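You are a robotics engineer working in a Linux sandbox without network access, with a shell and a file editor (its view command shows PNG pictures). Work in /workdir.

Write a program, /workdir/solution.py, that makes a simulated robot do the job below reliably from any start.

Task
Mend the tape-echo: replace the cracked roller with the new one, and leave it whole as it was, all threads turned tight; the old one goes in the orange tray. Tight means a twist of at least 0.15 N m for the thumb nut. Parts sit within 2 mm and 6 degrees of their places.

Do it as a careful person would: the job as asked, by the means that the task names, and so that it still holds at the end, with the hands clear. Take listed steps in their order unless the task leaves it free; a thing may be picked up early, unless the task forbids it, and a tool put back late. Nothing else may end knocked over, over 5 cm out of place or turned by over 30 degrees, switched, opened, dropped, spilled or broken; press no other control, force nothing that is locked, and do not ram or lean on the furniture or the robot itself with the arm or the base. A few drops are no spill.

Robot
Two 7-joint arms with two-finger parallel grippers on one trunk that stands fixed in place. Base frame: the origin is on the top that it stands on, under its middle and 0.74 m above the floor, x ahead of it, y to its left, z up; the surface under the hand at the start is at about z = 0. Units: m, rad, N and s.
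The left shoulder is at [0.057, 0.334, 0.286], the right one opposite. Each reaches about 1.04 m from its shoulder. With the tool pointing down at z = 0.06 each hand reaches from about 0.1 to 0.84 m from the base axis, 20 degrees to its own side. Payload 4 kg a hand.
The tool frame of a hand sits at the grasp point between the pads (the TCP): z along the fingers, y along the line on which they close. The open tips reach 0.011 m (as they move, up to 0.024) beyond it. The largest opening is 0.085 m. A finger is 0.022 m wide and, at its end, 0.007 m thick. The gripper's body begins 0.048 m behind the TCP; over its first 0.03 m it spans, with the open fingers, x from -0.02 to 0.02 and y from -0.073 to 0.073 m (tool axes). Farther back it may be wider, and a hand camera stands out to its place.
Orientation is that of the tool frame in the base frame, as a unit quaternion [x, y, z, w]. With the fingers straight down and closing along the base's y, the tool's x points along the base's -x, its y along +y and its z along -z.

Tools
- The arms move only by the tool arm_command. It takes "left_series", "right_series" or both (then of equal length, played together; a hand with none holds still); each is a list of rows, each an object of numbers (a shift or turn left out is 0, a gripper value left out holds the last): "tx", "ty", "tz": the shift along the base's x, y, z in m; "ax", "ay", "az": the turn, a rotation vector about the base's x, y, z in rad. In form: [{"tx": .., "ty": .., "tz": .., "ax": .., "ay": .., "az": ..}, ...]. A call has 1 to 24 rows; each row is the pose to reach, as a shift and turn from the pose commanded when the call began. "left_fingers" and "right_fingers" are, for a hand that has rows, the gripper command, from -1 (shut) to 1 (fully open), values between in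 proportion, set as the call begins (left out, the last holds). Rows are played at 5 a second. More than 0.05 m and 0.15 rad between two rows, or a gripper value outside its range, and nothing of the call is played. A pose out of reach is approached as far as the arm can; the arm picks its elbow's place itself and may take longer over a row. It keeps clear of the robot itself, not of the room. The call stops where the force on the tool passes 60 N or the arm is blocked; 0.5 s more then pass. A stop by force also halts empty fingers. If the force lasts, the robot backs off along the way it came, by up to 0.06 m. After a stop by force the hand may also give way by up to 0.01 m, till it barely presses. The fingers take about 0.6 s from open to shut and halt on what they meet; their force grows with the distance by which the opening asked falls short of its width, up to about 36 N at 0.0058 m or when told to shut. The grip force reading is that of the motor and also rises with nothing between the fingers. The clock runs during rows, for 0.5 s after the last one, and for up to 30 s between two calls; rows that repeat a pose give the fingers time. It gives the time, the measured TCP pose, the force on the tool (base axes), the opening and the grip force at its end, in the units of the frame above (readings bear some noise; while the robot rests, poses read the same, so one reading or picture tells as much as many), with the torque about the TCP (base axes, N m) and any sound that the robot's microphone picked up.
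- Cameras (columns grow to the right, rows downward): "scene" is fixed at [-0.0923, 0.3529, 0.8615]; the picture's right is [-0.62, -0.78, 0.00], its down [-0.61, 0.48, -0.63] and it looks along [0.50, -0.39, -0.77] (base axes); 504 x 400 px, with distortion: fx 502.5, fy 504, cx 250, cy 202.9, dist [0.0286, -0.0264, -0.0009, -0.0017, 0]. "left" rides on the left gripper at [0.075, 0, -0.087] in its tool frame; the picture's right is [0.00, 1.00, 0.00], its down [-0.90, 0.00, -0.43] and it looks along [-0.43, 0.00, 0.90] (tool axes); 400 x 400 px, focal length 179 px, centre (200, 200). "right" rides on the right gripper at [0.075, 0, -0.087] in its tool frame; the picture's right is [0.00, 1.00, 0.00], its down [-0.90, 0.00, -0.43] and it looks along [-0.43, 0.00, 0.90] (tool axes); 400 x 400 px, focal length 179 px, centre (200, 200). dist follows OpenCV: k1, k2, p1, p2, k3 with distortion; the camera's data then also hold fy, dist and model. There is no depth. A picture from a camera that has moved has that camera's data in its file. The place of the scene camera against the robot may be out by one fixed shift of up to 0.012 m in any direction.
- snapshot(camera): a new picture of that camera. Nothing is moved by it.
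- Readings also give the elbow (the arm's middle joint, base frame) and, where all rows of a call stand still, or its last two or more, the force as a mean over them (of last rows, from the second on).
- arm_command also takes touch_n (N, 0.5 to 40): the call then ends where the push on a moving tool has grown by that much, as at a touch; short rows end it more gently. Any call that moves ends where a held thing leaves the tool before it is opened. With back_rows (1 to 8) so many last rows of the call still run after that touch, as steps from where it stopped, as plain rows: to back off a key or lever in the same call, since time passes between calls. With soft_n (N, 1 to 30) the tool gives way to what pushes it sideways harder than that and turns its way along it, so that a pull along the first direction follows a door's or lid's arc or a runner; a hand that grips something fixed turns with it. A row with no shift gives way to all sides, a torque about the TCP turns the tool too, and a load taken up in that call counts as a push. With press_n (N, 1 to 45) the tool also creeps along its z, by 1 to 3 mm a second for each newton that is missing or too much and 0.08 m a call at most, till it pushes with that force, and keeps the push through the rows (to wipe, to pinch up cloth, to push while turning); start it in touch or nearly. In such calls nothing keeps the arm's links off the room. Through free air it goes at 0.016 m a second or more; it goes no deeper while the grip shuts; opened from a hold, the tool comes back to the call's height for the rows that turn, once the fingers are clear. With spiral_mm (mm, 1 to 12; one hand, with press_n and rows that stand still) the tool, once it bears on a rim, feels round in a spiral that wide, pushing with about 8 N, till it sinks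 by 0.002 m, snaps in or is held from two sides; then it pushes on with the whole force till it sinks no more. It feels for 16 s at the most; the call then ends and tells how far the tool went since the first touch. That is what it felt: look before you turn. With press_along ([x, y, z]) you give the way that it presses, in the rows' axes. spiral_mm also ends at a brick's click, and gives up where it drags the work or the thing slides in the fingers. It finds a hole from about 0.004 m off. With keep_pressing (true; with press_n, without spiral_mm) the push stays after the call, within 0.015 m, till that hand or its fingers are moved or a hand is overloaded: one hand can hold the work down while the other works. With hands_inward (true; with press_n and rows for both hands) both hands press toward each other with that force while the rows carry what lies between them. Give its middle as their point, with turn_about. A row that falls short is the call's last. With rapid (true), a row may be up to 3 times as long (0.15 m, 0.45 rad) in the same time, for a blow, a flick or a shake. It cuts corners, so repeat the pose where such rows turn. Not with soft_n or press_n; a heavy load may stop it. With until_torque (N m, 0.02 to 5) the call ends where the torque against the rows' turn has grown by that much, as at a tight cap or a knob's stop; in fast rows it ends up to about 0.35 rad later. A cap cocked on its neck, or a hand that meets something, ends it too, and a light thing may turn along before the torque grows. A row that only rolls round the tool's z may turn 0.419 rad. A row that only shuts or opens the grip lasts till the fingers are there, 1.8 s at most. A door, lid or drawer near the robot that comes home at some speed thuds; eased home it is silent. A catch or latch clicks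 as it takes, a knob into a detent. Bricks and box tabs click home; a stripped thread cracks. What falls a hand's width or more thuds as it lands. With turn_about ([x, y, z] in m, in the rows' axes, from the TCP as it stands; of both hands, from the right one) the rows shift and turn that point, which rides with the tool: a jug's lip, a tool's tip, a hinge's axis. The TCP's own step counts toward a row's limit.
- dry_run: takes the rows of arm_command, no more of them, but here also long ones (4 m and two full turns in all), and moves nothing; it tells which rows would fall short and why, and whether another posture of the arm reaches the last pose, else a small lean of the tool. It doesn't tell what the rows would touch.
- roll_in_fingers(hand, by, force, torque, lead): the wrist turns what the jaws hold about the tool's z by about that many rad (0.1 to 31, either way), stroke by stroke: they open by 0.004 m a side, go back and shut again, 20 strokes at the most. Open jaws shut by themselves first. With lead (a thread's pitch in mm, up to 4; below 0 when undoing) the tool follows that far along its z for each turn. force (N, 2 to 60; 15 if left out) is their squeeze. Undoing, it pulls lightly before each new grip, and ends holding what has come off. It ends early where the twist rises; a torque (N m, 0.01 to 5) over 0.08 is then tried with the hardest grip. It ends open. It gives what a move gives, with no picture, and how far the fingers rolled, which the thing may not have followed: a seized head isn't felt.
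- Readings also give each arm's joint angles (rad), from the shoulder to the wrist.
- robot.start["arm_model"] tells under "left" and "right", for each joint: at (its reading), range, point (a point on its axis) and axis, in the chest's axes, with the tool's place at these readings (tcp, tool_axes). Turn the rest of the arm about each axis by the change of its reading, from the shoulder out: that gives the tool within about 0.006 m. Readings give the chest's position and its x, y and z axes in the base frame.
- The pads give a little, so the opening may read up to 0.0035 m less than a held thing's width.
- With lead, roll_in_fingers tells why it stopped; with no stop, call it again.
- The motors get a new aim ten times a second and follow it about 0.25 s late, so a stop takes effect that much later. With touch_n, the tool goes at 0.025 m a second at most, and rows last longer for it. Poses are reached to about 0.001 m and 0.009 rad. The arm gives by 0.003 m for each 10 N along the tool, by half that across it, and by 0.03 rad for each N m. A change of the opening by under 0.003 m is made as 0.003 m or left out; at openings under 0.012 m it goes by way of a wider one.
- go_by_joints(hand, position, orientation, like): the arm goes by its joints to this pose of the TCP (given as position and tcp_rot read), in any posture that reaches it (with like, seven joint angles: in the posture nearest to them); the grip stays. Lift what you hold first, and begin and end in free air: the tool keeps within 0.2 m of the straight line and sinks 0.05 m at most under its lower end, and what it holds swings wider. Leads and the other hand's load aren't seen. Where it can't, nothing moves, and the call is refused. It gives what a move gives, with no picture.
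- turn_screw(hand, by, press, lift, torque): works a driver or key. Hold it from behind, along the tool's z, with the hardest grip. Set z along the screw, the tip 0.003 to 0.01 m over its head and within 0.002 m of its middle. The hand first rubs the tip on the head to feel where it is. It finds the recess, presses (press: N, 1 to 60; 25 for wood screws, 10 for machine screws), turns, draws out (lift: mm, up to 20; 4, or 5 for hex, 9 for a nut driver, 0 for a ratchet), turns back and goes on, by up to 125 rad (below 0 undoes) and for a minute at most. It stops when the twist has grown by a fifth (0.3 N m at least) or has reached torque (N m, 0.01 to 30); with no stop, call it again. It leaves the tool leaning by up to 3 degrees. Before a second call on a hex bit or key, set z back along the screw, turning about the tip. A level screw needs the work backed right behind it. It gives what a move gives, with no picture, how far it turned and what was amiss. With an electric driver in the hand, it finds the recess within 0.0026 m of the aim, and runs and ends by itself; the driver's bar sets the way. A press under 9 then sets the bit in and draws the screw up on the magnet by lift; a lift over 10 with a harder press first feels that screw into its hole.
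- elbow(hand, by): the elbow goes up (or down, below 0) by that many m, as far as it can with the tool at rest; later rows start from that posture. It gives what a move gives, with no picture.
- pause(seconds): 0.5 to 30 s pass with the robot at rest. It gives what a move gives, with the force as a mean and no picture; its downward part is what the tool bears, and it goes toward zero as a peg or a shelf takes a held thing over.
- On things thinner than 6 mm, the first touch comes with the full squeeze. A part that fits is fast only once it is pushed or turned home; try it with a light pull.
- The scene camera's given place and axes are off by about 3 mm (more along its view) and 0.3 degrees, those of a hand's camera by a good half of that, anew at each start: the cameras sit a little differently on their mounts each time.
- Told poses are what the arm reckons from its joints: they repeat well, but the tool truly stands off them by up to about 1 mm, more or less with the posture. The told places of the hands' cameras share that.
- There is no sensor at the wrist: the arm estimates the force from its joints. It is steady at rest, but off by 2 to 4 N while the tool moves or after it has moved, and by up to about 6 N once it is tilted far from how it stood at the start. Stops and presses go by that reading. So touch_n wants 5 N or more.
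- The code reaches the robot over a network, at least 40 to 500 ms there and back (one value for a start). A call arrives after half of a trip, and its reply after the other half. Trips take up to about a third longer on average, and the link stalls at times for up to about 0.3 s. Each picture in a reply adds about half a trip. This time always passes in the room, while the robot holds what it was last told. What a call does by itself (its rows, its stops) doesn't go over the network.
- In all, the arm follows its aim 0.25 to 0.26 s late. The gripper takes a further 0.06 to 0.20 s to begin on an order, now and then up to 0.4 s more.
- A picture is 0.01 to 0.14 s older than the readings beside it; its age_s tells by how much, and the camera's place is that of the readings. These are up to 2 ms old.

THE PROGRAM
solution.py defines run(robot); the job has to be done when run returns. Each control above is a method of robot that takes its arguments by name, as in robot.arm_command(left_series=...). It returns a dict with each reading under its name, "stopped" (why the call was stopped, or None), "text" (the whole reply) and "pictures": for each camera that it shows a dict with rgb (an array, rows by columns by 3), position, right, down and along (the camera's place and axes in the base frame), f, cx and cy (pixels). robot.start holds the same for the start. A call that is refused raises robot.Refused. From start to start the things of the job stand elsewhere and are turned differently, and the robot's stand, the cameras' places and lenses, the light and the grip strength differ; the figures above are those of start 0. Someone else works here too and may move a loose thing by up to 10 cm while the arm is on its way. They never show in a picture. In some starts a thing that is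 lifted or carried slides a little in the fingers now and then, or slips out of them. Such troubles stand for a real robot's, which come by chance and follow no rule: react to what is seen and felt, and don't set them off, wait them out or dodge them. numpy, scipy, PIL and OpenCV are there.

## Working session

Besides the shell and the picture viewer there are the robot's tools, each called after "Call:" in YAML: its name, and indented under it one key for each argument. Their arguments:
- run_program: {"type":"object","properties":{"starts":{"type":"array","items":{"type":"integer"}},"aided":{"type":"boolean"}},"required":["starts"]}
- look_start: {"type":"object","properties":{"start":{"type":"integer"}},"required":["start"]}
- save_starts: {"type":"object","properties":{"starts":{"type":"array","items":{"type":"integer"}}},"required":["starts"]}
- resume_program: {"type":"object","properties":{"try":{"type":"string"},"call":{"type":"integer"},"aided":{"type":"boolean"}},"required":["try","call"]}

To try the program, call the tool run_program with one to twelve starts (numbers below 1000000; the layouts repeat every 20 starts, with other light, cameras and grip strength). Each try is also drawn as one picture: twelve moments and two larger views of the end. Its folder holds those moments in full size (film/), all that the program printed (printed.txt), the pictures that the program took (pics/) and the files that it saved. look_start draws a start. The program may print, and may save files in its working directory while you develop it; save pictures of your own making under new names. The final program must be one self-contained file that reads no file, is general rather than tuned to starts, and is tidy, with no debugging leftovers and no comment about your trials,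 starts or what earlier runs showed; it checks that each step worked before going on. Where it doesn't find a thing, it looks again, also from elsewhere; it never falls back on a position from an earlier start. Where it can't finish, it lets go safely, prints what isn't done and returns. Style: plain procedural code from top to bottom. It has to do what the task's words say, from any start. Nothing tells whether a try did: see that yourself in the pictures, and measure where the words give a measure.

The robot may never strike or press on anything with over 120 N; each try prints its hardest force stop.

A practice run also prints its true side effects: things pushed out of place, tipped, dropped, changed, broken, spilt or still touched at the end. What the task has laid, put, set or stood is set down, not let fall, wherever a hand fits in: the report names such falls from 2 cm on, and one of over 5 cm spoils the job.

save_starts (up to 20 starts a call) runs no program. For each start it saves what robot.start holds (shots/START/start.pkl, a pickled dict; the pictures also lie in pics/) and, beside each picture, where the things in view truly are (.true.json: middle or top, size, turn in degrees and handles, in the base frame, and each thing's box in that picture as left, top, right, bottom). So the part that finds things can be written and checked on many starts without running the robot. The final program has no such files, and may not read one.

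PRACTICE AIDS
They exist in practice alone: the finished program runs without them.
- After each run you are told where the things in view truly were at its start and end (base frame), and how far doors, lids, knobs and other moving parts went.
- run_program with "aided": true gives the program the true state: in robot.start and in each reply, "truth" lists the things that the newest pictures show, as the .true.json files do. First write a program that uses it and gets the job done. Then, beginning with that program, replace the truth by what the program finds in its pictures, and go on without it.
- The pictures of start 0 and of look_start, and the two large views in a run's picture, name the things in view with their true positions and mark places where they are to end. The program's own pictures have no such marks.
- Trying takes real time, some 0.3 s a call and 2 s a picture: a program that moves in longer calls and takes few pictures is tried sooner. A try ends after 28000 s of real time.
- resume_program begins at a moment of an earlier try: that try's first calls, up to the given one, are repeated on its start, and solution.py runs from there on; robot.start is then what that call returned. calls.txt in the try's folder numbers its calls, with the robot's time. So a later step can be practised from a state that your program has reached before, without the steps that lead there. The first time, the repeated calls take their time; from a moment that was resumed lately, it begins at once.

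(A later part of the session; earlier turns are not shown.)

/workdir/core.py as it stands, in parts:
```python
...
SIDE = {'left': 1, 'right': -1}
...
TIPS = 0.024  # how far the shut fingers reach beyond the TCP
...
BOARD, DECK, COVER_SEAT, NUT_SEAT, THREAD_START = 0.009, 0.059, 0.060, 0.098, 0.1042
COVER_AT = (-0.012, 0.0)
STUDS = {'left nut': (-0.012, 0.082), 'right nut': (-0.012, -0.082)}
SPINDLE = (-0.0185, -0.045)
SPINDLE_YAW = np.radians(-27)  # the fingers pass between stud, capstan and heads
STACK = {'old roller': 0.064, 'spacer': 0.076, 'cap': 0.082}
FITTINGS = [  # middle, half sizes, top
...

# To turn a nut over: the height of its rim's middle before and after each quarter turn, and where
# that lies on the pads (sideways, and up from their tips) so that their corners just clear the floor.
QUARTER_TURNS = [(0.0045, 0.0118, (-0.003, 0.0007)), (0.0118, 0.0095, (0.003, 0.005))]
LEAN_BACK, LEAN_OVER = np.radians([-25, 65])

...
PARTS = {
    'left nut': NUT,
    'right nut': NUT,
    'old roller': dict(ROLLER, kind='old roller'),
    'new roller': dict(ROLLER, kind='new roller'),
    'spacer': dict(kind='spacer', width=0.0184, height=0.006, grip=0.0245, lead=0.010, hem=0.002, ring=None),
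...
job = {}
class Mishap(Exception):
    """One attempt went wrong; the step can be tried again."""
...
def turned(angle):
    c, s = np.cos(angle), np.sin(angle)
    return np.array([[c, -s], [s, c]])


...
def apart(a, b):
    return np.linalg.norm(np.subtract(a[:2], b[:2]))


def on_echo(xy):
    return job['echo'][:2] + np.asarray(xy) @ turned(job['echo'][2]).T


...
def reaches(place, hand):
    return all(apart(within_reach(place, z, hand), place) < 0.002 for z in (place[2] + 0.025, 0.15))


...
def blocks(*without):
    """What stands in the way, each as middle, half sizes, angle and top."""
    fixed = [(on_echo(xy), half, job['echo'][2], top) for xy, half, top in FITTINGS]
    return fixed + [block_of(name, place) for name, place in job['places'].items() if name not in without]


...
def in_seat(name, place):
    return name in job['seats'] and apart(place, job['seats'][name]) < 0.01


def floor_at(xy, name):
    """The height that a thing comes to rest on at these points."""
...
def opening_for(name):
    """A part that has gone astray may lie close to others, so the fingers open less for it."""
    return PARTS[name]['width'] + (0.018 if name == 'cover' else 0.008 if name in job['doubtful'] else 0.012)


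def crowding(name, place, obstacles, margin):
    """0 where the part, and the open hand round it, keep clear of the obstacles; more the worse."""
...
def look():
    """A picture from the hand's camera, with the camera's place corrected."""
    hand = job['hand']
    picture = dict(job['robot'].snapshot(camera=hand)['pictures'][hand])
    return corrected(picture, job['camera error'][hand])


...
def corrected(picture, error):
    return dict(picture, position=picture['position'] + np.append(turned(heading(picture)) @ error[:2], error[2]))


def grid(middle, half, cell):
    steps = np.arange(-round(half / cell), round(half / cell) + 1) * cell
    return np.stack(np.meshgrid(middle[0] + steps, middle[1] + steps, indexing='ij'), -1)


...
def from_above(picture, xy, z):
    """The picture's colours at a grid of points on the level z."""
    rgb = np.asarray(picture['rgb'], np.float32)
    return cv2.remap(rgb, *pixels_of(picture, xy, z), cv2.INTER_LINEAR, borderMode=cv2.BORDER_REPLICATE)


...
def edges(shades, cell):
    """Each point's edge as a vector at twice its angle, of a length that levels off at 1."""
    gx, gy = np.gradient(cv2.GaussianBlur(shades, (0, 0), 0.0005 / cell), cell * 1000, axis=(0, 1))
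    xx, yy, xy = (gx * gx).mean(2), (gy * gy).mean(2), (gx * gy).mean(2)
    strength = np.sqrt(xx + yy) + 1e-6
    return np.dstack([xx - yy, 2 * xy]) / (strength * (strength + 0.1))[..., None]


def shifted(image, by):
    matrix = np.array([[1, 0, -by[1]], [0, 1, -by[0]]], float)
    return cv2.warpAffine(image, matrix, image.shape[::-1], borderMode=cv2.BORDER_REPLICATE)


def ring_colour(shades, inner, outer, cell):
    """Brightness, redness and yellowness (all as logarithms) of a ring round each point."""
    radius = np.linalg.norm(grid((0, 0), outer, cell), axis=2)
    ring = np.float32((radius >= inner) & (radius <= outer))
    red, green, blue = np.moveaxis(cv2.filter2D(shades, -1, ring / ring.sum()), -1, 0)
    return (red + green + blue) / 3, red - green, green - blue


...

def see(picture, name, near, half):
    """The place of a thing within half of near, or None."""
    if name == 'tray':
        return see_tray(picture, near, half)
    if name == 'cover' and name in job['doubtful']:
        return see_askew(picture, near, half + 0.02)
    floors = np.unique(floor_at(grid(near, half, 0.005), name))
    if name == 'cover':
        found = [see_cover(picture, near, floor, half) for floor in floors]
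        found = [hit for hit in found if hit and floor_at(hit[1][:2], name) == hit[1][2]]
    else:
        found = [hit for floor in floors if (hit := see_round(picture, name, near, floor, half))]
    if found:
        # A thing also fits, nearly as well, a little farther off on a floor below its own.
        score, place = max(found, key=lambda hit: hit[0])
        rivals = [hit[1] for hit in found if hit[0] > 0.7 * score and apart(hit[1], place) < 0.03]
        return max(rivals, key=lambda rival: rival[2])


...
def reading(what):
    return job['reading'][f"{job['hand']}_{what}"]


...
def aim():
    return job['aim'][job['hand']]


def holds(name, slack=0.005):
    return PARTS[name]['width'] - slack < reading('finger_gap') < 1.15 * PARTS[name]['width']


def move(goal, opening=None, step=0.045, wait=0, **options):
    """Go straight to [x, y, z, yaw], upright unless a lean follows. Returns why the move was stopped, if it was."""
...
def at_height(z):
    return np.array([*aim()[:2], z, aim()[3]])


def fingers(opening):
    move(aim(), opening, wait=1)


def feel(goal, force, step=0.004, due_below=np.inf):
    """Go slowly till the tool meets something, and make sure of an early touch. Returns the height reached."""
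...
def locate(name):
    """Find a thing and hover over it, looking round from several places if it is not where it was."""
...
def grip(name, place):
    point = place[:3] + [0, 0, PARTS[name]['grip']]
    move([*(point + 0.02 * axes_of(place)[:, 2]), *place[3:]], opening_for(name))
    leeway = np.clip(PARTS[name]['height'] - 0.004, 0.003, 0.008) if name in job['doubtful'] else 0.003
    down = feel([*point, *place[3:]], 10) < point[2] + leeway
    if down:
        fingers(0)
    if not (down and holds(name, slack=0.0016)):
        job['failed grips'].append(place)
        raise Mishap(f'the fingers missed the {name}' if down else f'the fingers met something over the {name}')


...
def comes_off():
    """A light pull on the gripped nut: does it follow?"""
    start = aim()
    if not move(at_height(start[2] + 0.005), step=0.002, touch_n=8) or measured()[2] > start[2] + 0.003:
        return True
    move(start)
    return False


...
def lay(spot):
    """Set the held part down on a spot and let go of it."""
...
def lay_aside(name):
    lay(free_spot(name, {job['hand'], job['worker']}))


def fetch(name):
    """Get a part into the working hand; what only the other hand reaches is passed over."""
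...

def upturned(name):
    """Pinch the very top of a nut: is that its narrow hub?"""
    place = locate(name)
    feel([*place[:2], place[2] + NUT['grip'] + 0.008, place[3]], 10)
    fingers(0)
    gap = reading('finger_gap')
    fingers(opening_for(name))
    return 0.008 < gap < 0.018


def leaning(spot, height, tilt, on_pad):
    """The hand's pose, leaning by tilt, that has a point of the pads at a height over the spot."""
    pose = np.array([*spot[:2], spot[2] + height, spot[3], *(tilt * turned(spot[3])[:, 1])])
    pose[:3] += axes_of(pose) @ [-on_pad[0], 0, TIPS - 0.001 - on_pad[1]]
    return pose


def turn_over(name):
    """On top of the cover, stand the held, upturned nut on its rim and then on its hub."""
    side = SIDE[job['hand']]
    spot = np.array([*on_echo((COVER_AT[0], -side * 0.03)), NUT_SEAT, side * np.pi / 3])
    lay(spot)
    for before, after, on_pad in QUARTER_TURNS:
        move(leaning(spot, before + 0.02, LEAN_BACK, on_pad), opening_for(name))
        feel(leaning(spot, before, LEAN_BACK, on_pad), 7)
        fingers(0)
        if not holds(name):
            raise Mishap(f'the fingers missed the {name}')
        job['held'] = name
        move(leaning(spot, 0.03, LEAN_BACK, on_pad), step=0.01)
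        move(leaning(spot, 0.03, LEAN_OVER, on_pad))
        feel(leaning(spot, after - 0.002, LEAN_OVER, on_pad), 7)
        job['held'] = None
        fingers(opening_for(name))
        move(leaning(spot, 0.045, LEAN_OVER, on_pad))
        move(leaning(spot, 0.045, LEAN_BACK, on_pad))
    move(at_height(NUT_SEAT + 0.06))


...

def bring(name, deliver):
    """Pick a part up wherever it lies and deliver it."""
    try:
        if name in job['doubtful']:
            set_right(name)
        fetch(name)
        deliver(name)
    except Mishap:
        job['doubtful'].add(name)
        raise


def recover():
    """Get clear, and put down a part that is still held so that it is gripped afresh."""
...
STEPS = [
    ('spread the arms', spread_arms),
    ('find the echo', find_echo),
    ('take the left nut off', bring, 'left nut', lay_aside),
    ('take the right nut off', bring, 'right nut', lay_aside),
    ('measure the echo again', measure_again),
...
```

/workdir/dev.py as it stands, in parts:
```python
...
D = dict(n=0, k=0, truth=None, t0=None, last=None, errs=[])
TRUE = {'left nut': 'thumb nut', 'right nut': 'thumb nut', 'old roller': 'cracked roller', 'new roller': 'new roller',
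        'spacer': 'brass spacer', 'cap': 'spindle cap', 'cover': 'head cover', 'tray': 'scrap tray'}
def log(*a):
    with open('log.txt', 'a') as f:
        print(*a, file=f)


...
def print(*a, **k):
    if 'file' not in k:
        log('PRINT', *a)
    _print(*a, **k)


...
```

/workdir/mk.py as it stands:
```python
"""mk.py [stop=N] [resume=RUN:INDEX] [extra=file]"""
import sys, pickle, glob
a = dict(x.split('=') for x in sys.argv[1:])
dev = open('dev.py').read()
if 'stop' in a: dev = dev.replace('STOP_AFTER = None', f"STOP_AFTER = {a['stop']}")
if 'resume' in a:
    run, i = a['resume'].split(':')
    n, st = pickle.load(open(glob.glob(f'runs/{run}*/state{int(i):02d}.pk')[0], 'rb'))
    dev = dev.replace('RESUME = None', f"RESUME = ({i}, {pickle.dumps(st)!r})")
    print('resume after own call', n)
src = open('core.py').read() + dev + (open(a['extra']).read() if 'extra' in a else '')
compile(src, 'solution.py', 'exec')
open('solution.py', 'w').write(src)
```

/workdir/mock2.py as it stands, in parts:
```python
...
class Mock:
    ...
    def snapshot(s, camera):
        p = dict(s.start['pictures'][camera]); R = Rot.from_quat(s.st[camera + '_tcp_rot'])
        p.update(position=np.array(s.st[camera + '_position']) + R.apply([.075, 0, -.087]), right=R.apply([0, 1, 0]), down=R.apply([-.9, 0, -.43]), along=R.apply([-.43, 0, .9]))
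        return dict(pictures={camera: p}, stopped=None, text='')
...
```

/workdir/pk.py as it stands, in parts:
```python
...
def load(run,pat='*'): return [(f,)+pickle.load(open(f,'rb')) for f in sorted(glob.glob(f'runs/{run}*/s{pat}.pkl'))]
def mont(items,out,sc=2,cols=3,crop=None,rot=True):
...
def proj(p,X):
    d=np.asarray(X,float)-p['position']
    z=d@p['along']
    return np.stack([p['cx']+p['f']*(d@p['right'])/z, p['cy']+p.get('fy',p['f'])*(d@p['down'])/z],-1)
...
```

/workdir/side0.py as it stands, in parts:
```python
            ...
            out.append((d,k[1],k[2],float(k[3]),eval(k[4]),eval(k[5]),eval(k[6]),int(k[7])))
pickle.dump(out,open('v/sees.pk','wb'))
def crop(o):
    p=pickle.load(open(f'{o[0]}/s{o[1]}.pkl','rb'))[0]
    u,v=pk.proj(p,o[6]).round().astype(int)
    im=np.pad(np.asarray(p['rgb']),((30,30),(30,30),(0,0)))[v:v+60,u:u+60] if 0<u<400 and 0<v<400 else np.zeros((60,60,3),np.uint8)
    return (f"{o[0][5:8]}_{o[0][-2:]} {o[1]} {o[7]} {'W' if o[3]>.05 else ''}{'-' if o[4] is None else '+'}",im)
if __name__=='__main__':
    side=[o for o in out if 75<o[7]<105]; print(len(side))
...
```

View /workdir/v/a.png

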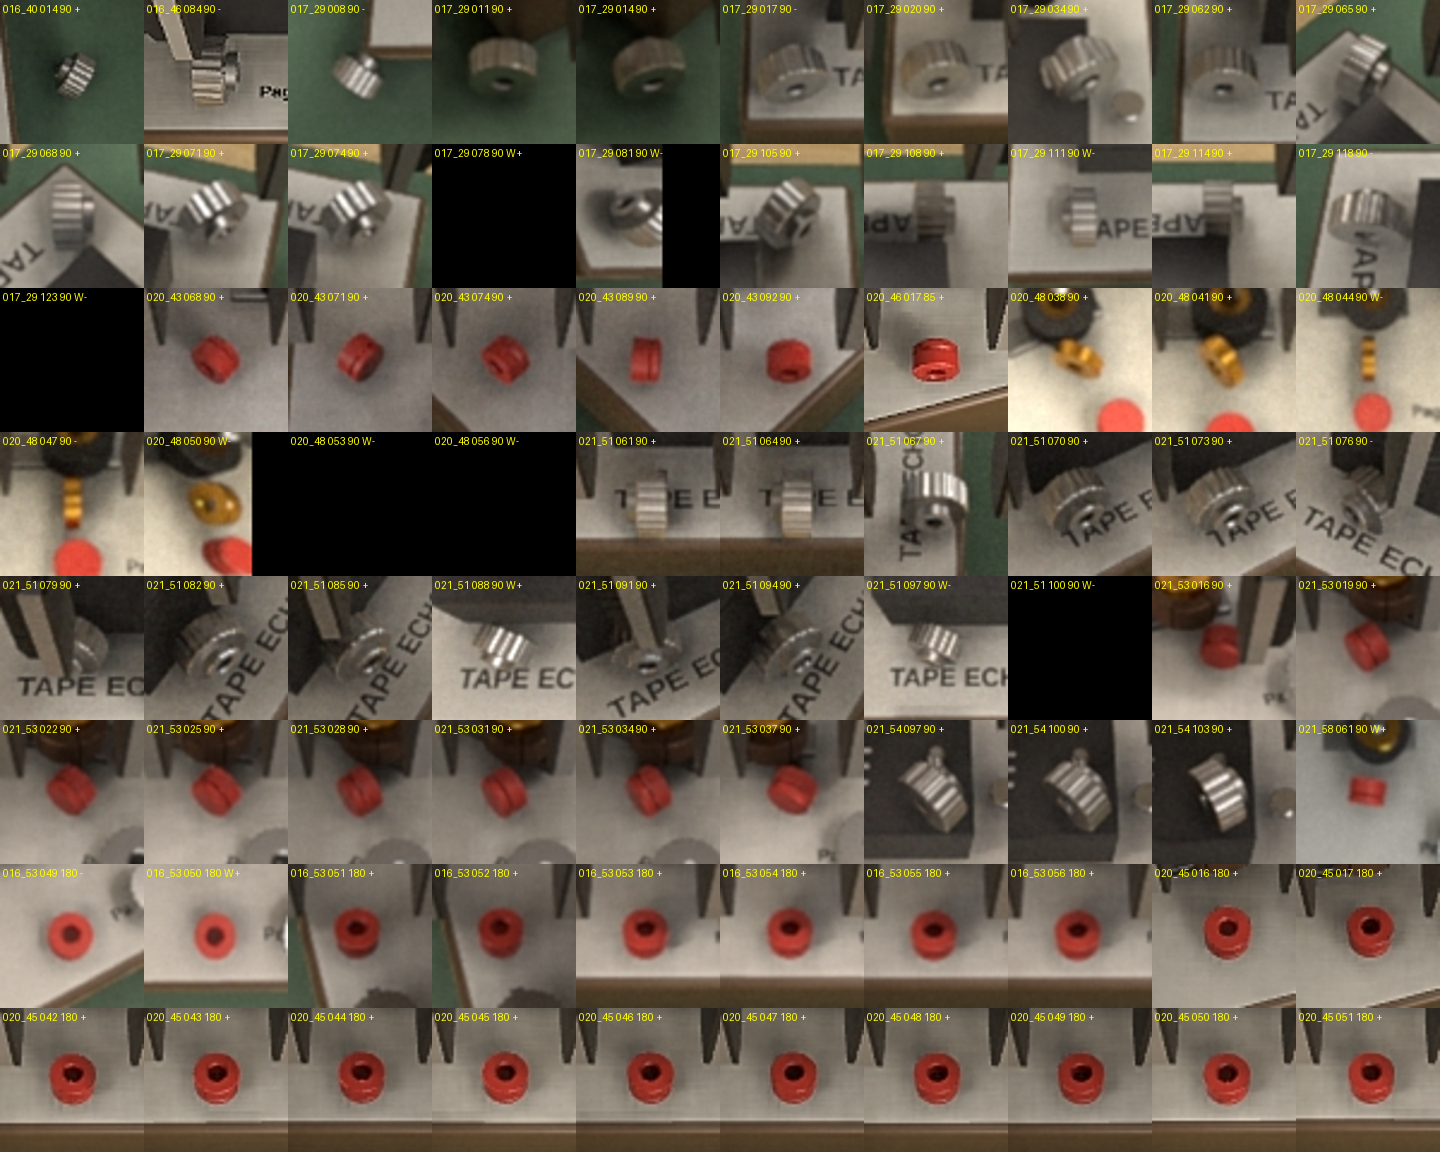

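```bash
cd /workdir && cat > side1.py <<'E'
import pickle,numpy as np,cv2,pk,time,sys
import core
from core import *

def project(picture, points):
    ray = points - picture['position']
    depth = np.maximum(ray @ picture['along'], 1e-3)
    return np.float32(picture['cx'] - 0.5 + picture['f'] * (ray @ picture['right']) / depth), np.float32(picture['cy'] - 0.5 + picture['f'] * (ray @ picture['down']) / depth)

def barrel_scores(picture, part, xy, floor, yaw, cell, knurl=0.0):
    """rectified version: xy grid; constant parallax at the grid's middle"""
    r, h = part['width'] / 2, (part['height'] - part['hem']) / 2
    field = edges(np.log(from_above(picture, xy, floor + r) + 8), cell)
    mid = xy[len(xy)//2, len(xy)//2]
    view = picture['position'] - np.append(mid, floor + r)
    slant = view[:2] / view[2]
    u, a = turned(yaw).T
    up = -slant   # where a unit of height shows on the level
    items = []
    for t in np.arange(16) * np.pi / 8:
        out, tangent = np.cos(t) * u + np.sin(t) * up, -np.sin(t) * u + np.cos(t) * up
        facing = np.cos(t) * (u @ slant) + np.sin(t) > 0
        for end in (-1, 1):
            if facing or end * (a @ slant) > 0:
                items.append((r * out + end * h * a, tangent, np.linalg.norm(tangent) * r * np.pi / 8))
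    t0 = np.arctan2(-(u @ slant), 1)
    for t in (t0, t0 + np.pi):
        for s in (-0.67, 0, 0.67):
            items.append((r * (np.cos(t) * u + np.sin(t) * up) + s * h * a, a, 2 * h / 3))
    if knurl:
        for t in t0 + np.pi * np.array([0.3, 0.4, 0.5, 0.6, 0.7]):
            for s in (-0.5, 0.5):
                items.append((r * (np.cos(t) * u + np.sin(t) * up) + s * h * a, a, knurl * h))
    score = 0
    for at, tangent, weight in items:
        ang = np.arctan2(tangent[1], tangent[0])
        score = score - weight * shifted(field @ np.float32(turned(2 * ang)[:, 0]), at / cell)
    return score / sum(i[2] for i in items)

if __name__=='__main__':
    out=pickle.load(open('v/sees.pk','rb'))
    rng=np.random.default_rng(0)
    res=[]
    for o in out:
        if o[3]>0.05 or o[4] is None: continue
        if np.hypot(o[4][0]-o[6][0],o[4][1]-o[6][1])>0.012: continue
        side=75<o[7]<105
        if not side and (rng.random()>0.12 and o[7]<10): continue
        p=pickle.load(open(f'{o[0]}/s{o[1]}.pkl','rb'))[0]
        part=PARTS[o[2]]; cell=0.0005
        xy=grid(o[4],0.008+part['width']/2+0.005,cell)
        m=np.abs(xy-o[4][:2]).max(2)<=0.008
        best=(-1,)
        for yaw in np.arange(12)*np.pi/12:
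            s=barrel_scores(p,part,xy,o[4][2],yaw,cell,knurl=1.0*(part['kind']=='nut'))*m
            i=np.unravel_index(s.argmax(),s.shape)
            best=max(best,(float(s[i]),*xy[i],yaw))
        up=max(x for x in o[5] if x)
        res.append((o,best,up))
    pickle.dump(res,open('v/res.pk','wb'))
    import collections
    G=collections.defaultdict(list)
    for o,b,up in res:
        c='flat' if o[7]<15 else 'upt' if o[7]>165 else 'side' if 75<o[7]<105 else 'tilt'
        G[PARTS[o[2]]['kind'],c].append((b[0],up,b[0]-up,1000*np.hypot(b[1]-o[6][0],b[2]-o[6][1])))
    np.set_printoptions(precision=2,suppress=True)
    for k in sorted(G):
        A=np.array(G[k]); print(k,len(A),*[np.percentile(A[:,i],[0,10,50,90,100]) for i in range(4)])
E
time python3 side1.py
```

```text
('cap', 'flat') 34 [0.32 0.35 0.4  0.45 0.48] [0.52 0.58 0.68 0.75 0.77] [-0.36 -0.32 -0.26 -0.22 -0.2 ] [0.14 0.62 1.1  2.07 2.36]
('cap', 'side') 79 [0.39 0.44 0.54 0.59 0.65] [0.41 0.51 0.59 0.64 0.68] [-0.12 -0.09 -0.05 -0.01  0.05] [0.1  0.5  1.   1.62 2.16]
('cap', 'tilt') 26 [0.35 0.37 0.38 0.42 0.43] [0.59 0.59 0.64 0.65 0.66] [-0.3  -0.28 -0.24 -0.21 -0.2 ] [0.14 0.32 0.76 1.89 6.84]
('cap', 'upt') 26 [0.38 0.39 0.42 0.44 0.45] [0.71 0.71 0.73 0.75 0.76] [-0.35 -0.34 -0.32 -0.27 -0.26] [0.3  0.55 1.45 3.37 3.7 ]
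('new roller', 'flat') 21 [0.3  0.32 0.4  0.43 0.45] [0.62 0.64 0.7  0.76 0.82] [-0.38 -0.36 -0.31 -0.25 -0.19] [0.14 1.08 1.97 2.94 5.66]
('new roller', 'tilt') 5 [0.62 0.62 0.64 0.65 0.66] [0.45 0.45 0.47 0.48 0.48] [0.14 0.15 0.18 0.19 0.2 ] [1.79 1.83 1.92 2.35 2.58]
('new roller', 'upt') 6 [0.27 0.27 0.31 0.38 0.38] [0.33 0.35 0.39 0.66 0.66] [-0.28 -0.28 -0.11 -0.05 -0.04] [2.66 2.69 6.1  6.6  6.9 ]
('nut', 'flat') 49 [0.17 0.18 0.27 0.33 0.35] [0.44 0.49 0.61 0.69 0.74] [-0.46 -0.41 -0.35 -0.27 -0.23] [ 0.4   0.89  1.55  7.84 10.21]
('nut', 'side') 52 [0.18 0.21 0.3  0.39 0.44] [0.25 0.27 0.31 0.37 0.39] [-0.14 -0.09 -0.02  0.09  0.15] [ 0.4   1.7   2.9  16.55 18.55]
('nut', 'tilt') 25 [0.19 0.21 0.25 0.3  0.32] [0.27 0.32 0.48 0.63 0.71] [-0.41 -0.35 -0.25 -0.11 -0.03] [ 0.73  1.14  2.1   9.48 13.56]
('nut', 'upt') 90 [0.2  0.22 0.25 0.3  0.37] [0.32 0.37 0.45 0.53 0.73] [-0.43 -0.27 -0.19 -0.13 -0.03] [0.45 2.69 4.3  6.46 9.37]
('old roller', 'flat') 15 [0.31 0.33 0.34 0.38 0.39] [0.56 0.56 0.59 0.63 0.65] [-0.31 -0.28 -0.25 -0.21 -0.18] [0.85 0.98 1.84 4.48 5.39]
('old roller', 'upt') 8 [0.27 0.27 0.3  0.34 0.34] [0.5  0.51 0.53 0.75 0.76] [-0.42 -0.41 -0.24 -0.22 -0.2 ] [0.76 1.09 3.65 9.03 9.11]
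('spacer', 'flat') 49 [0.35 0.4  0.45 0.54 0.57] [0.5  0.64 0.71 0.79 0.84] [-0.37 -0.29 -0.24 -0.21 -0.1 ] [ 0.    0.68  1.92  9.65 11.42]
('spacer', 'side') 5 [0.33 0.33 0.35 0.43 0.44] [0.3  0.3  0.31 0.37 0.38] [0.03 0.03 0.04 0.06 0.07] [0.45 0.47 0.64 1.24 1.4 ]
('spacer', 'upt') 31 [0.37 0.41 0.46 0.48 0.55] [0.27 0.3  0.72 0.74 0.79] [-0.37 -0.29 -0.27  0.16  0.19] [0.94 1.36 2.3  4.07 5.83]
real	0m30.678s
user	0m29.397s
sys	0m0.564s
```

```bash
cd /workdir && python3 - <<'E'
import glob,re
for d in sorted(glob.glob('runs/01[67]_*')+glob.glob('runs/02[01]_*')):
    tilt=None;seq=[]
    for l in open(d+'/log.txt'):
        k=re.search(r'SEE s(\d+) (.+?) half=([\d.]+) -> (None|\[.*?\]) (\[.*?\]) .*true=\((\[.*?\]), (\d+)\)',l)
        if k:
            ok=k[4]!='None' and abs(eval(k[4])[0]-eval(k[6])[0])<0.015 and abs(eval(k[4])[1]-eval(k[6])[1])<0.015
            tilt=int(k[7]) if ok else None; name=k[2]; s=k[1]
        m=re.search(r"y=([-\d.]+) .* g=([\d.]+) ff=([\d.]+) \{'\w+_fingers': -1",l)
        if m and tilt is not None and name!='cover':
            if 20<tilt<160: seq.append(f"{name[-3:]} s{s} t{tilt} y{float(m[1]):.0f} g{float(m[2])*1000:.1f}")
            tilt=None
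    if seq: print(d,*seq,sep='\n    ')
E
grep -h "ff=[234][0-9].* {'[a-z]*_fingers': -1" runs/017*/log.txt | grep -oE "g=0.01[0-9]+" | sort | uniq -c
```

```text
runs/016_start43
    nut s011 t34 y0 g25.5
runs/016_start52
    nut s009 t32 y-0 g23.9
    cap s023 t21 y-27 g15.1
runs/017_start21
    nut s028 t30 y45 g24.3
    nut s030 t31 y45 g25.2
runs/017_start29
    nut s012 t90 y-30 g24.1
    nut s014 t90 y-45 g24.8
    nut s020 t90 y0 g24.8
    nut s026 t32 y60 g24.4
    nut s036 t90 y0 g24.8
    nut s064 t90 y0 g23.1
    nut s067 t90 y135 g13.9
    nut s069 t90 y135 g13.9
    nut s106 t90 y180 g13.9
runs/020_start41
    ler s040 t147 y-0 g30.0
runs/020_start43
    cap s069 t90 y0 g18.0
    cap s071 t90 y90 g9.9
    cap s073 t90 y135 g18.0
    cap s075 t90 y46 g17.7
    cap s089 t90 y45 g9.9
    cap s091 t90 y46 g9.9
runs/020_start46
    cap s017 t85 y-15 g15.7
    cap s043 t90 y-0 g16.0
runs/020_start48
    cer s042 t90 y0 g5.6
runs/021_start51
    nut s065 t90 y-0 g13.9
    nut s069 t90 y-90 g22.9
    nut s073 t90 y-30 g24.8
    nut s075 t90 y-30 g18.9
runs/021_start53
    cap s023 t90 y15 g17.8
    cap s027 t90 y0 g17.8
    cap s039 t90 y0 g17.8
runs/021_start54
    nut s104 t90 y-78 g25.9
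runs/021_start55
    nut s015 t22 y-78 g25.7
    cap s035 t23 y-27 g18.1
    cap s039 t24 y-27 g18.1
    cap s043 t25 y-27 g18.1
    cap s047 t30 y-27 g18.4
    cap s051 t33 y-27 g18.1
    cap s055 t34 y-27 g18.1
runs/021_start58
    cap s065 t90 y-14 g15.9
    cap s067 t90 y1 g15.7
    cap s071 t90 y1 g15.7
    cap s073 t90 y1 g15.7
    cap s077 t90 y1 g15.7
    cap s079 t90 y0 g15.7
    cap s083 t85 y1 g15.7
    cap s085 t90 y1 g15.7
    cap s089 t90 y1 g15.7
    cap s091 t90 y1 g15.7
    cap s095 t85 y0 g15.1
    cap s098 t90 y1 g15.7
      1 g=0.0129
      1 g=0.0132
      4 g=0.0135
      4 g=0.0139
      1 g=0.014
      1 g=0.0141
      1 g=0.0152
```

```bash
cd /workdir && cat > side2.py <<'E'
from side1 import *
res=pickle.load(open('v/res.pk','rb'))
def draw(o,b,sc=3):
    p=pickle.load(open(f'{o[0]}/s{o[1]}.pkl','rb'))[0]
    part=PARTS[o[2]]; r,h=part['width']/2,(part['height']-part['hem'])/2
    c=np.array([b[1],b[2],o[4][2]+r]); u,a=[np.append(v,0) for v in turned(b[3]).T]
    u0,v0=pk.proj(p,o[6]).round().astype(int)
    im=cv2.resize(np.pad(np.asarray(p['rgb']),((24,24),(24,24),(0,0)))[v0:v0+48,u0:u0+48],None,fx=sc,fy=sc,interpolation=cv2.INTER_CUBIC)
    for e in (-1,1):
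        for t in np.arange(16)*np.pi/8:
            q=(pk.proj(p,c+e*h*a+r*(np.cos(t)*u+np.sin(t)*np.array([0,0,1])))-[u0-24,v0-24])*sc
            cv2.circle(im,tuple(q.round().astype(int).tolist()),1,(0,255,255) if e>0 else (0,255,0),-1)
    return (f"{o[0][-2:]} {o[1]} {b[0]:.2f}",im)
sel=[(o,b) for o,b,up in res if 75<o[7]<105]
nuts=[x for x in sel if 'nut' in x[0][2]]; rest=[x for x in sel if 'nut' not in x[0][2]]
pk.mont([draw(*x) for x in nuts+rest[::3]],'v/a.png',sc=1,cols=10,rot=False)
E
python3 side2.py
```

```text
(no output)
```

View /workdir/v/a.png

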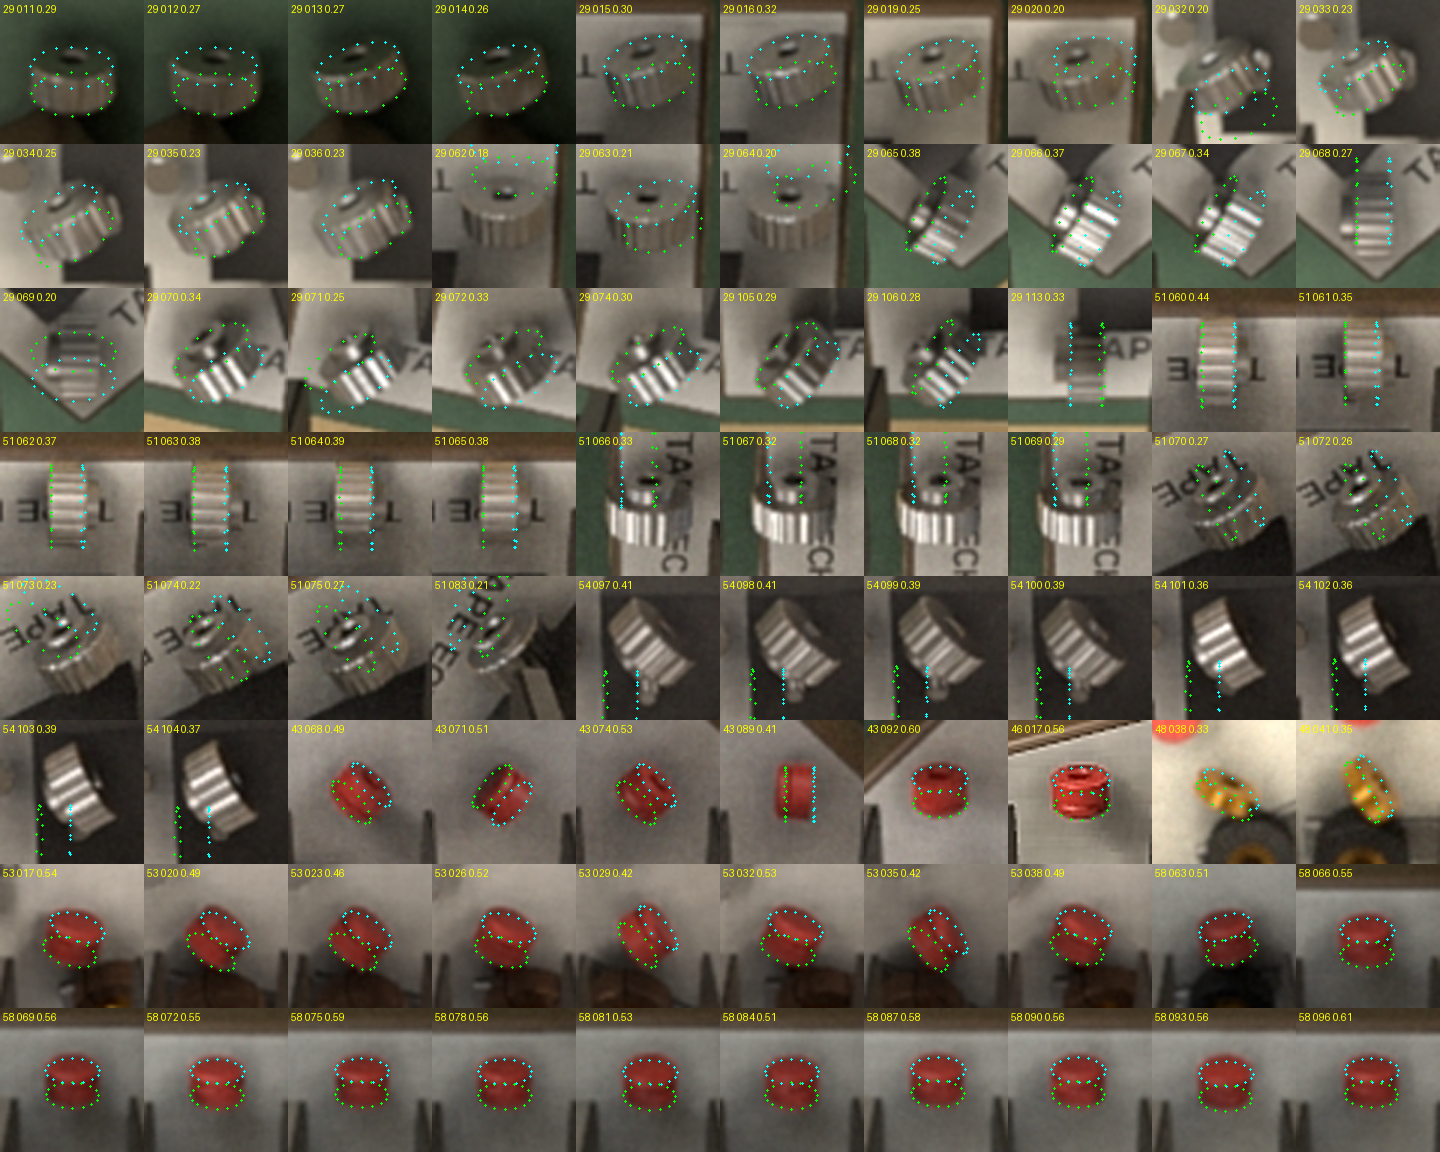

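```bash
cd /workdir && cp core.py core_v6.py && python3 - <<'E'
s=open('core.py').read()
def rep(a,b):
    global s
    assert s.count(a)==1,(a,s.count(a)); s=s.replace(a,b)
rep('''# To turn a nut over: the height of its rim's middle before and after each quarter turn, and where
# that lies on the pads (sideways, and up from their tips) so that their corners just clear the floor.
QUARTER_TURNS = [(0.0045, 0.0118, (-0.003, 0.0007)), (0.0118, 0.0095, (0.003, 0.005))]
''','''# To turn a part onto its rim, and from there flat: the grip's height before and after the quarter turn,
# and where it lies on the pads (sideways, and up from their tips) so that their corners just clear the floor.
QUARTER_TURNS = [(0.0045, 0.0118, (-0.003, 0.0007)), (0.0113, 0.0095, (0.003, 0.005))]
''')
rep('''SPINDLE = (-0.0185, -0.045)
''','''SPINDLE = (-0.0185, -0.045)
FREE_CORNER = (0.04, 0.113)
''')
rep('''def holds(name, slack=0.005):
    return PARTS[name]['width'] - slack < reading('finger_gap') < 1.15 * PARTS[name]['width']
''','''def by_its_faces(name):
    return name != 'cover' and abs(reading('finger_gap') - PARTS[name]['height']) < 0.002


def holds(name, slack=0.005):
    """A part that has gone astray may stand on its rim, and then be held askew or by its faces."""
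    width = PARTS[name]['width']
    across = width - slack < reading('finger_gap') < max(1.15 * width, width + 0.004)
    return across or (name in job['doubtful'] and by_its_faces(name))
''')
a=s.index('def upturned(name):'); b=s.index('def leaning(')
s=s[:a]+'''def pinch(name, place, height):
    """Shut and open the fingers with their tips at a height over a part's foot. Returns the width that they met."""
    feel([*place[:2], place[2] + height + TIPS, place[3]], 10)
    fingers(0)
    gap = reading('finger_gap')
    fingers(opening_for(name))
    return gap


def quarter_turns_due(name):
    """1 for a part that stands tall on its rim; 2 for a cap with its hole, or a nut with its narrow hub, on top."""
    place = locate(name)
    hollow = name == 'cap' and shows_hole(look(), place)
    if pinch(name, place, PARTS[name]['height'] + 0.0025) > 0.003:
        return 1
    return 2 if hollow or (name in STUDS and 0.008 < pinch(name, place, 0.01) < 0.018) else 0


def line_up(name, spot):
    """Pinch a part on its rim from all round till its faces are found, and stand it with its axis along the spot's yaw."""
    across = spot[3] + SIDE[job['hand']] * np.pi / 2
    lay(np.append(spot[:3], across))
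    level, opening = spot[2] + PARTS[name]['grip'], opening_for(name) + 0.008
    feel([*spot[:2], level + 0.02, across], 10)
    fingers(opening)
    feel(at_height(level), 10)
    for yaw in across - SIDE[job['hand']] * np.radians(np.arange(0, 180, 36)):
        move([*spot[:2], level, yaw])
        fingers(0)
        if by_its_faces(name):
            job['held'] = name
            move(at_height(level + 0.005))
            move([*spot[:2], level + 0.005, across])
            lay(np.append(spot[:3], across))
            return
        fingers(opening)
    raise Mishap(f'the faces of the {name} were not found')


'''+s[b:]
a=s.index('def turn_over(name):'); b=s.index('def bring(')
s=s[:a]+'''def quarter_turn(name, spot, before, after, on_pad):
    """Take a part with the hand leaning back, and set it down with the hand leaning over."""
    move(leaning(spot, before + 0.025, LEAN_BACK, on_pad), opening_for(name) + 0.004)
    feel(leaning(spot, before, LEAN_BACK, on_pad), 7)
    fingers(0)
    if not holds(name):
        raise Mishap(f'the fingers missed the {name}')
    job['held'] = name
    move(leaning(spot, 0.03, LEAN_BACK, on_pad), step=0.01)
    move(leaning(spot, 0.03, LEAN_OVER, on_pad))
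    feel(leaning(spot, after - 0.002, LEAN_OVER, on_pad), 7)
    job['held'] = None
    fingers(opening_for(name))
    move(leaning(spot, 0.045, LEAN_OVER, on_pad))
    move(leaning(spot, 0.045, LEAN_BACK, on_pad))


def turning_spot(name):
    """Where the hand has room to lean: on the cover for a nut, else on a corner of the open deck."""
    side = SIDE[job['hand']]
    x, y, floor = (COVER_AT[0], -0.03, NUT_SEAT) if name in STUDS else (*FREE_CORNER, DECK)
    return np.array([*on_echo((x, side * y)), floor, side * np.pi / 3])


def turn_upright(name):
    for _ in range(3):
        due = quarter_turns_due(name)
        if not due:
            return
        fetch(name)
        spot = turning_spot(name)
        if due == 1:
            line_up(name, spot)
        else:
            lay(spot)
        move([*aim()[:3], spot[3]])
        for turn in QUARTER_TURNS[-due:]:
            quarter_turn(name, spot, *turn)
        move(at_height(spot[2] + 0.06))
    raise Mishap(f'the {name} does not lie the right way up')


def set_right(name):
    """After a mishap: lay the part on a free spot, level and the right way up."""
    place = locate(name)
    if name == 'cover':
        lies_well = np.hypot(*place[4:]) < 0.08 and abs(place[2] - floor_at(place[:2], name)) < 0.004
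    else:
        lies_well = in_seat(name, place)
    if not lies_well:
        fetch(name)
        lay_aside(name)
        if name != 'cover':
            turn_upright(name)
    job['doubtful'].remove(name)


'''+s[b:]
rep('''def see(picture, name, near, half):''','''def shows_hole(picture, place):
    """Is the cap at this place dark in its middle?"""
    shades = np.log(from_above(picture, grid(place, 0.008, 0.0004), place[2] + PARTS['cap']['height']) + 8)
    middle, rim = (ring_colour(shades, *radii, 0.0004)[0][20, 20] for radii in [(0, 0.002), (0.005, 0.0068)])
    return middle < rim - 0.25


def see(picture, name, near, half):''')
open('core.py','w').write(s)
E
python3 - <<'E'
import pickle,numpy as np,core
from core import *
out=pickle.load(open('/workdir/v/sees.pk','rb'))
R={0:[],180:[]}
for o in out:
    if o[2]=='cap' and o[3]<0.05 and o[4] and o[7] in R and apart(o[4],o[6])<0.004:
        p=pickle.load(open(f'{o[0]}/s{o[1]}.pkl','rb'))[0]; place=np.array(o[4])
        shades = np.log(from_above(p, grid(place, 0.008, 0.0004), place[2] + 0.009) + 8)
        m,r=(ring_colour(shades, *radii, 0.0004)[0][20, 20] for radii in [(0, 0.002), (0.005, 0.0068)])
        R[o[7]].append(m-r)
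for k in R: print(k,len(R[k]),np.percentile(R[k],[0,1,10,50,90,100]).round(2))
E
cat mock2.py | head -80
```

```text
0 317 [-0.09 -0.09 -0.07 -0.03  0.    0.03]
180 26 [-1.38 -1.38 -1.29 -1.16 -0.94 -0.83]
"""Kinematic fake with true places instead of vision: checks control flow, reach and row limits."""
import sys, pickle, json, os, numpy as np, importlib.util, tempfile
from scipy.spatial.transform import Rotation as Rot
class Refused(Exception): pass
W = {'thumb nut': .024, 'new roller': .028, 'cracked roller': .028, 'brass spacer': .018, 'spindle cap': .0155, 'head cover': .056}
class Mock:
    Refused = Refused
    def __init__(s, k):
        s.start = pickle.load(open(f'/workdir/shots/{k}/start.pkl', 'rb'))
        s.T = json.load(open(f'/workdir/shots/{k}/pics/000_scene.true.json'))['things']
        s.st = dict(s.start); s.st['text'] = ''; s.st['stopped'] = None; s.n = 0
        s.st['left_joint angles'] = list(s.st['left_joint angles']); s.st['right_joint angles'] = list(s.st['right_joint angles'])
        e = [t for t in s.T if t['name'] == 'tape echo'][0]['centre']; s.e = np.array(e[:2]).round(3)
        g = lambda n: np.array([t for t in s.T if t['name'] == n][0]['centre'][:2])
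        try: nr = g('new roller')
        except IndexError: nr = s.e + [0.1, 0.18]
        sp = s.e + [-.0185, -.045]
        s.P = {'cover': [*(s.e + [-.012, 0]), .06, np.pi / 2], 'left nut': [*(s.e + [-.012, .082]), .098, 0], 'right nut': [*(s.e + [-.012, -.082]), .098, 0],
               'tray': [*(s.e + [.095, -.225]), .009, 0], 'new roller': [*nr, .009, 0], 'old roller': [*sp, .064, 0], 'spacer': [*sp, .076, 0], 'cap': [*sp, .082, 0]}
        s.P = {k: np.array(v, float) for k, v in s.P.items()}; s.held = None; s.thread = {'left nut': 38.2, 'right nut': 38.2}
    def arm_command(s, **kw):
        s.n += 1; s.st = dict(s.st); n = 0; s.st['stopped'] = None; s.st['text'] = ''
        for h, sg in (('left', 1), ('right', -1)):
            rows = kw.get(h + '_series')
            if not rows: continue
            n = len(rows); assert 1 <= n <= 24
            A = np.array([[0] * 6] + [[r.get(k, 0) for k in ('tx', 'ty', 'tz', 'ax', 'ay', 'az')] for r in rows]); D = np.diff(A, axis=0)
            mm = 3 if kw.get('rapid') else 1
            for d in D:
                assert np.linalg.norm(d[:3]) <= 0.05 * mm, d
                assert np.linalg.norm(d[3:]) <= 0.15 * mm or (np.linalg.norm(d[:5]) < 0.001 and abs(d[5]) <= 0.419), d
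            p0 = np.array(s.st[h + '_position']); p = p0 + A[-1, :3]
            if h + '_fingers' in kw:
                f = kw[h + '_fingers']; assert -1 <= f <= 1
                gap = (f + 1) / 2 * 0.085
                if gap > 0:
                    if s.held: s.P[s.held][2] = p0[2] - m.PARTS[s.held]['grip']
                    s.held = None
                else:
                    c = [k for k in s.P if k != 'tray' and np.hypot(*(s.P[k][:2] - p0[:2])) < 0.005 and abs(s.P[k][2] + m.PARTS[k]['grip'] - p0[2]) < 0.0035]
                    s.held = c[0] if c else None
                    if s.held: gap = m.PARTS[s.held]['width'] - 0.0004
                s.st[h + '_finger_gap'] = gap
            if s.held in s.thread and s.P[s.held][2] < 0.1045 and s.P[s.held][2] > 0.09 and abs(s.P[s.held][0] - s.e[0] + .012) < 0.002 and np.hypot(*A[-1, :2]) < 0.002:
                s.thread[s.held] = max(0, s.thread[s.held] - A[-1, 5])
                if s.thread[s.held] > 0: p[2] = 0.104 - s.thread[s.held] / 6283 + 0.026; s.st['stopped'] = 'touch' if 'touch_n' in kw else None
            if 'touch_n' in kw and s.held:
                fl = float(m.floor_at(p[:2], s.held))
                for k, v in m.job['seats'].items():
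                    if k == s.held and np.hypot(*(v[:2] - p[:2])) < 0.003: fl = 0.104 if 'nut' in k else v[2]
                if p[2] < fl + m.PARTS[s.held]['grip'] and A[-1, 2] < 0: p[2] = fl + m.PARTS[s.held]['grip']; s.st['stopped'] = 'touch'; s.st['text'] = 'snap'
            if 'touch_n' in kw and not s.held and s.st[h + '_finger_gap'] == 0 and p[2] < 0.136: p[2] = 0.136 if abs(p[1] - s.e[1]) > 0.05 else 0.122; s.st['stopped'] = 'touch'
            s.st[h + '_position'] = list(p)
            if s.held: s.P[s.held] = np.array([p[0], p[1], p[2] - m.PARTS[s.held]['grip'], s.P[s.held][3] + A[-1, 5]])
            for u in np.linspace(0.1, 1, 10):
                d = np.linalg.norm(p0 + u * (p - p0) + [0, 0, 0.31] - np.array([0.057, 0.334 * sg, 0.286]))
                if not 0.265 < d < 0.71: print('!!!! REACH', s.n, h, p.round(3), round(d, 3), u); break
            s.st[h + '_tcp_rot'] = list((Rot.from_rotvec(A[-1, 3:]) * Rot.from_quat(s.st[h + '_tcp_rot'])).as_quat())
            q = list(s.st[h + '_joint angles']); q[6] = round(q[6] - sg * A[-1, 5], 3); s.st[h + '_joint angles'] = q
        s.st['clock'] += 0.7 + 0.2 * n
        return s.st
    def go_by_joints(s, hand, position, orientation, like):
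        s.st = dict(s.st); s.st[hand + '_position'] = position; s.st[hand + '_tcp_rot'] = orientation; s.st[hand + '_joint angles'] = like; return s.st
    def roll_in_fingers(s, hand, **k):
        s.st = dict(s.st); s.st['stopped'] = 'the twist at the wrist rose to the torque asked for'; s.st['clock'] += 11; s.st[hand + '_finger_gap'] = 0.032
        p = s.st[hand + '_position']; s.st[hand + '_position'] = [p[0], p[1], 0.124]; s.held = None
        for k in s.thread:
            if np.hypot(*(s.P[k][:2] - p[:2])) < 0.003: s.P[k][2] = 0.098
        return s.st
    def snapshot(s, camera):
        p = dict(s.start['pictures'][camera]); R = Rot.from_quat(s.st[camera + '_tcp_rot'])
        p.update(position=np.array(s.st[camera + '_position']) + R.apply([.075, 0, -.087]), right=R.apply([0, 1, 0]), down=R.apply([-.9, 0, -.43]), along=R.apply([-.43, 0, .9]))
        return dict(pictures={camera: p}, stopped=None, text='')
spec = importlib.util.spec_from_file_location('sol', '/workdir/solution.py'); m = importlib.util.module_from_spec(spec); spec.loader.exec_module(m)
os.chdir(tempfile.mkdtemp())
r = Mock(int(sys.argv[1]))
def see(picture, name, near, half):
    p = r.P[name].copy()
    if np.abs(p[:2] - near[:2]).max() < half: 
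        p[2] = m.floor_at(p[:2], name); return p
```

```bash
cd /workdir && python3 - <<'E'
s=open('core.py').read()
def rep(a,b):
    global s
    assert s.count(a)==1,(a,s.count(a)); s=s.replace(a,b)
rep("return middle < rim - 0.25","return middle < rim - 0.4")
a=s.index('def line_up('); b=s.index('def leaning(')
s=s[:a]+'''def line_up(name, spot):
    """Pinch a part on its rim from all round till its faces are found, and set its axis along the spot's yaw."""
    side = SIDE[job['hand']]
    across = spot + [0, 0, 0, side * np.pi / 2]
    lay(across)
    for turn in np.radians(np.arange(0, 180, 36)):
        fingers(opening_for(name) + 0.008)
        if turn:
            move([*aim()[:3], across[3] - side * turn])
        else:
            feel(at_height(spot[2] + PARTS[name]['grip']), 10)
        fingers(0)
        if by_its_faces(name):
            job['held'] = name
            return lay(across)
    raise Mishap(f'the faces of the {name} were not found')


'''+s[b:]
rep('''    if not (down and holds(name, slack=0.0016)):
''','''    if not (down and holds(name, slack=0.0016) and (not by_its_faces(name) or comes_off())):
''')
rep('''"""A light pull on the gripped nut: does it follow?"""''','''"""A light pull on what is gripped: does it follow?"""''')
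open('core.py','w').write(s)
E
cat > x7.py <<'E'


# ---- practice: stand parts on their rim / upside down at random places, then let the program cope
MAX_CALLS, MAX_CLOCK = 1500, 3200

def truth_of(name):
    for cam in (job['hand'], 'scene'):
        T = job['robot'].snapshot(camera=cam).get('truth') or []
        got = [(np.round(np.subtract(t['centre'], [*job['echo'][:2], 0]), 3).tolist(), t['tilt'], t['yaw']) for t in T if t['name'] == TRUE[name]]
        if got: return got

_qt = quarter_turn
def quarter_turn(name, *a):
    _qt(name, *a)
    log('   AFTER QUARTER', name, truth_of(name))

def sabotage(name, quarters):
    if 'rng' not in D:
        D['rng'] = np.random.default_rng(int(np.asarray(job['robot'].start['pictures']['left']['rgb']).sum()))
    rng = D['rng']
    if name in job['doubtful']:
        return
    try:
        fetch(name); spot = turning_spot(name); lay(spot); move([*aim()[:3], spot[3]])
        for turn in QUARTER_TURNS[:quarters]:
            quarter_turn(name, spot, *turn)
        move(at_height(spot[2] + 0.06))
        grip(name, spot); job['held'] = name
        move(at_height(aim()[2] + 0.028), step=0.01)
        for _ in range(3000):
            at = on_echo((rng.uniform(-0.135, -0.04), rng.uniform(-0.13, 0.13)) if rng.random() < 0.8 else (rng.uniform(-0.13, 0.1), rng.uniform(-0.2, 0.2)))
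            floors = floor_at(grid(at, 0.012, 0.006), name)
            target = np.array([*at, floors.max(), SIDE[job['hand']] * rng.uniform(-1.2, 1.9)])
            if floors.min() == floors.max() and reaches(target, job['hand']) and crowding(name, target, blocks(name), 0.003) == 0:
                break
        lay(target)
        off = rng.normal(0, 0.004 if rng.random() < 0.6 else 0.025, 2)
        job['places'][name] = np.array([*(target[:2] + off), floor_at(target[:2] + off, name), 0])
        log('SABOTAGED', name, quarters, target.round(3), off.round(3), truth_of(name))
    finally:
        job['doubtful'].add(name)

def tipped(name, quarters):
    return [(f'tip {name}', sabotage, name, quarters), (f'mend {name}', bring, name, lay_aside)]

STEPS[:] = (STEPS[:3] + tipped('left nut', 1) + STEPS[3:4] + tipped('right nut', 1) + STEPS[4:7] + tipped('cap', 1) + STEPS[7:8]
            + tipped('spacer', 1) + tipped('cap', 2))
_lookouts = lookouts
def lookouts(near): return _lookouts(near)[:7]

def persist(step, arguments):
    for attempt in range(5):
        try:
            if attempt:
                recover()
            return step(*arguments)
        except Mishap as mishap:
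            print(f'Mishap in {D["step"]}: {mishap}.')
            if 'not found' in str(mishap) and 'faces' not in str(mishap): break
    print('GAVE UP', D['step'])
    recover()
E
python3 mk.py && python3 mock2.py 0 | tail -3 && python3 mk.py extra=x7.py
```

```text
The echo is mended.
calls 311 clock 499.5999999999991
```

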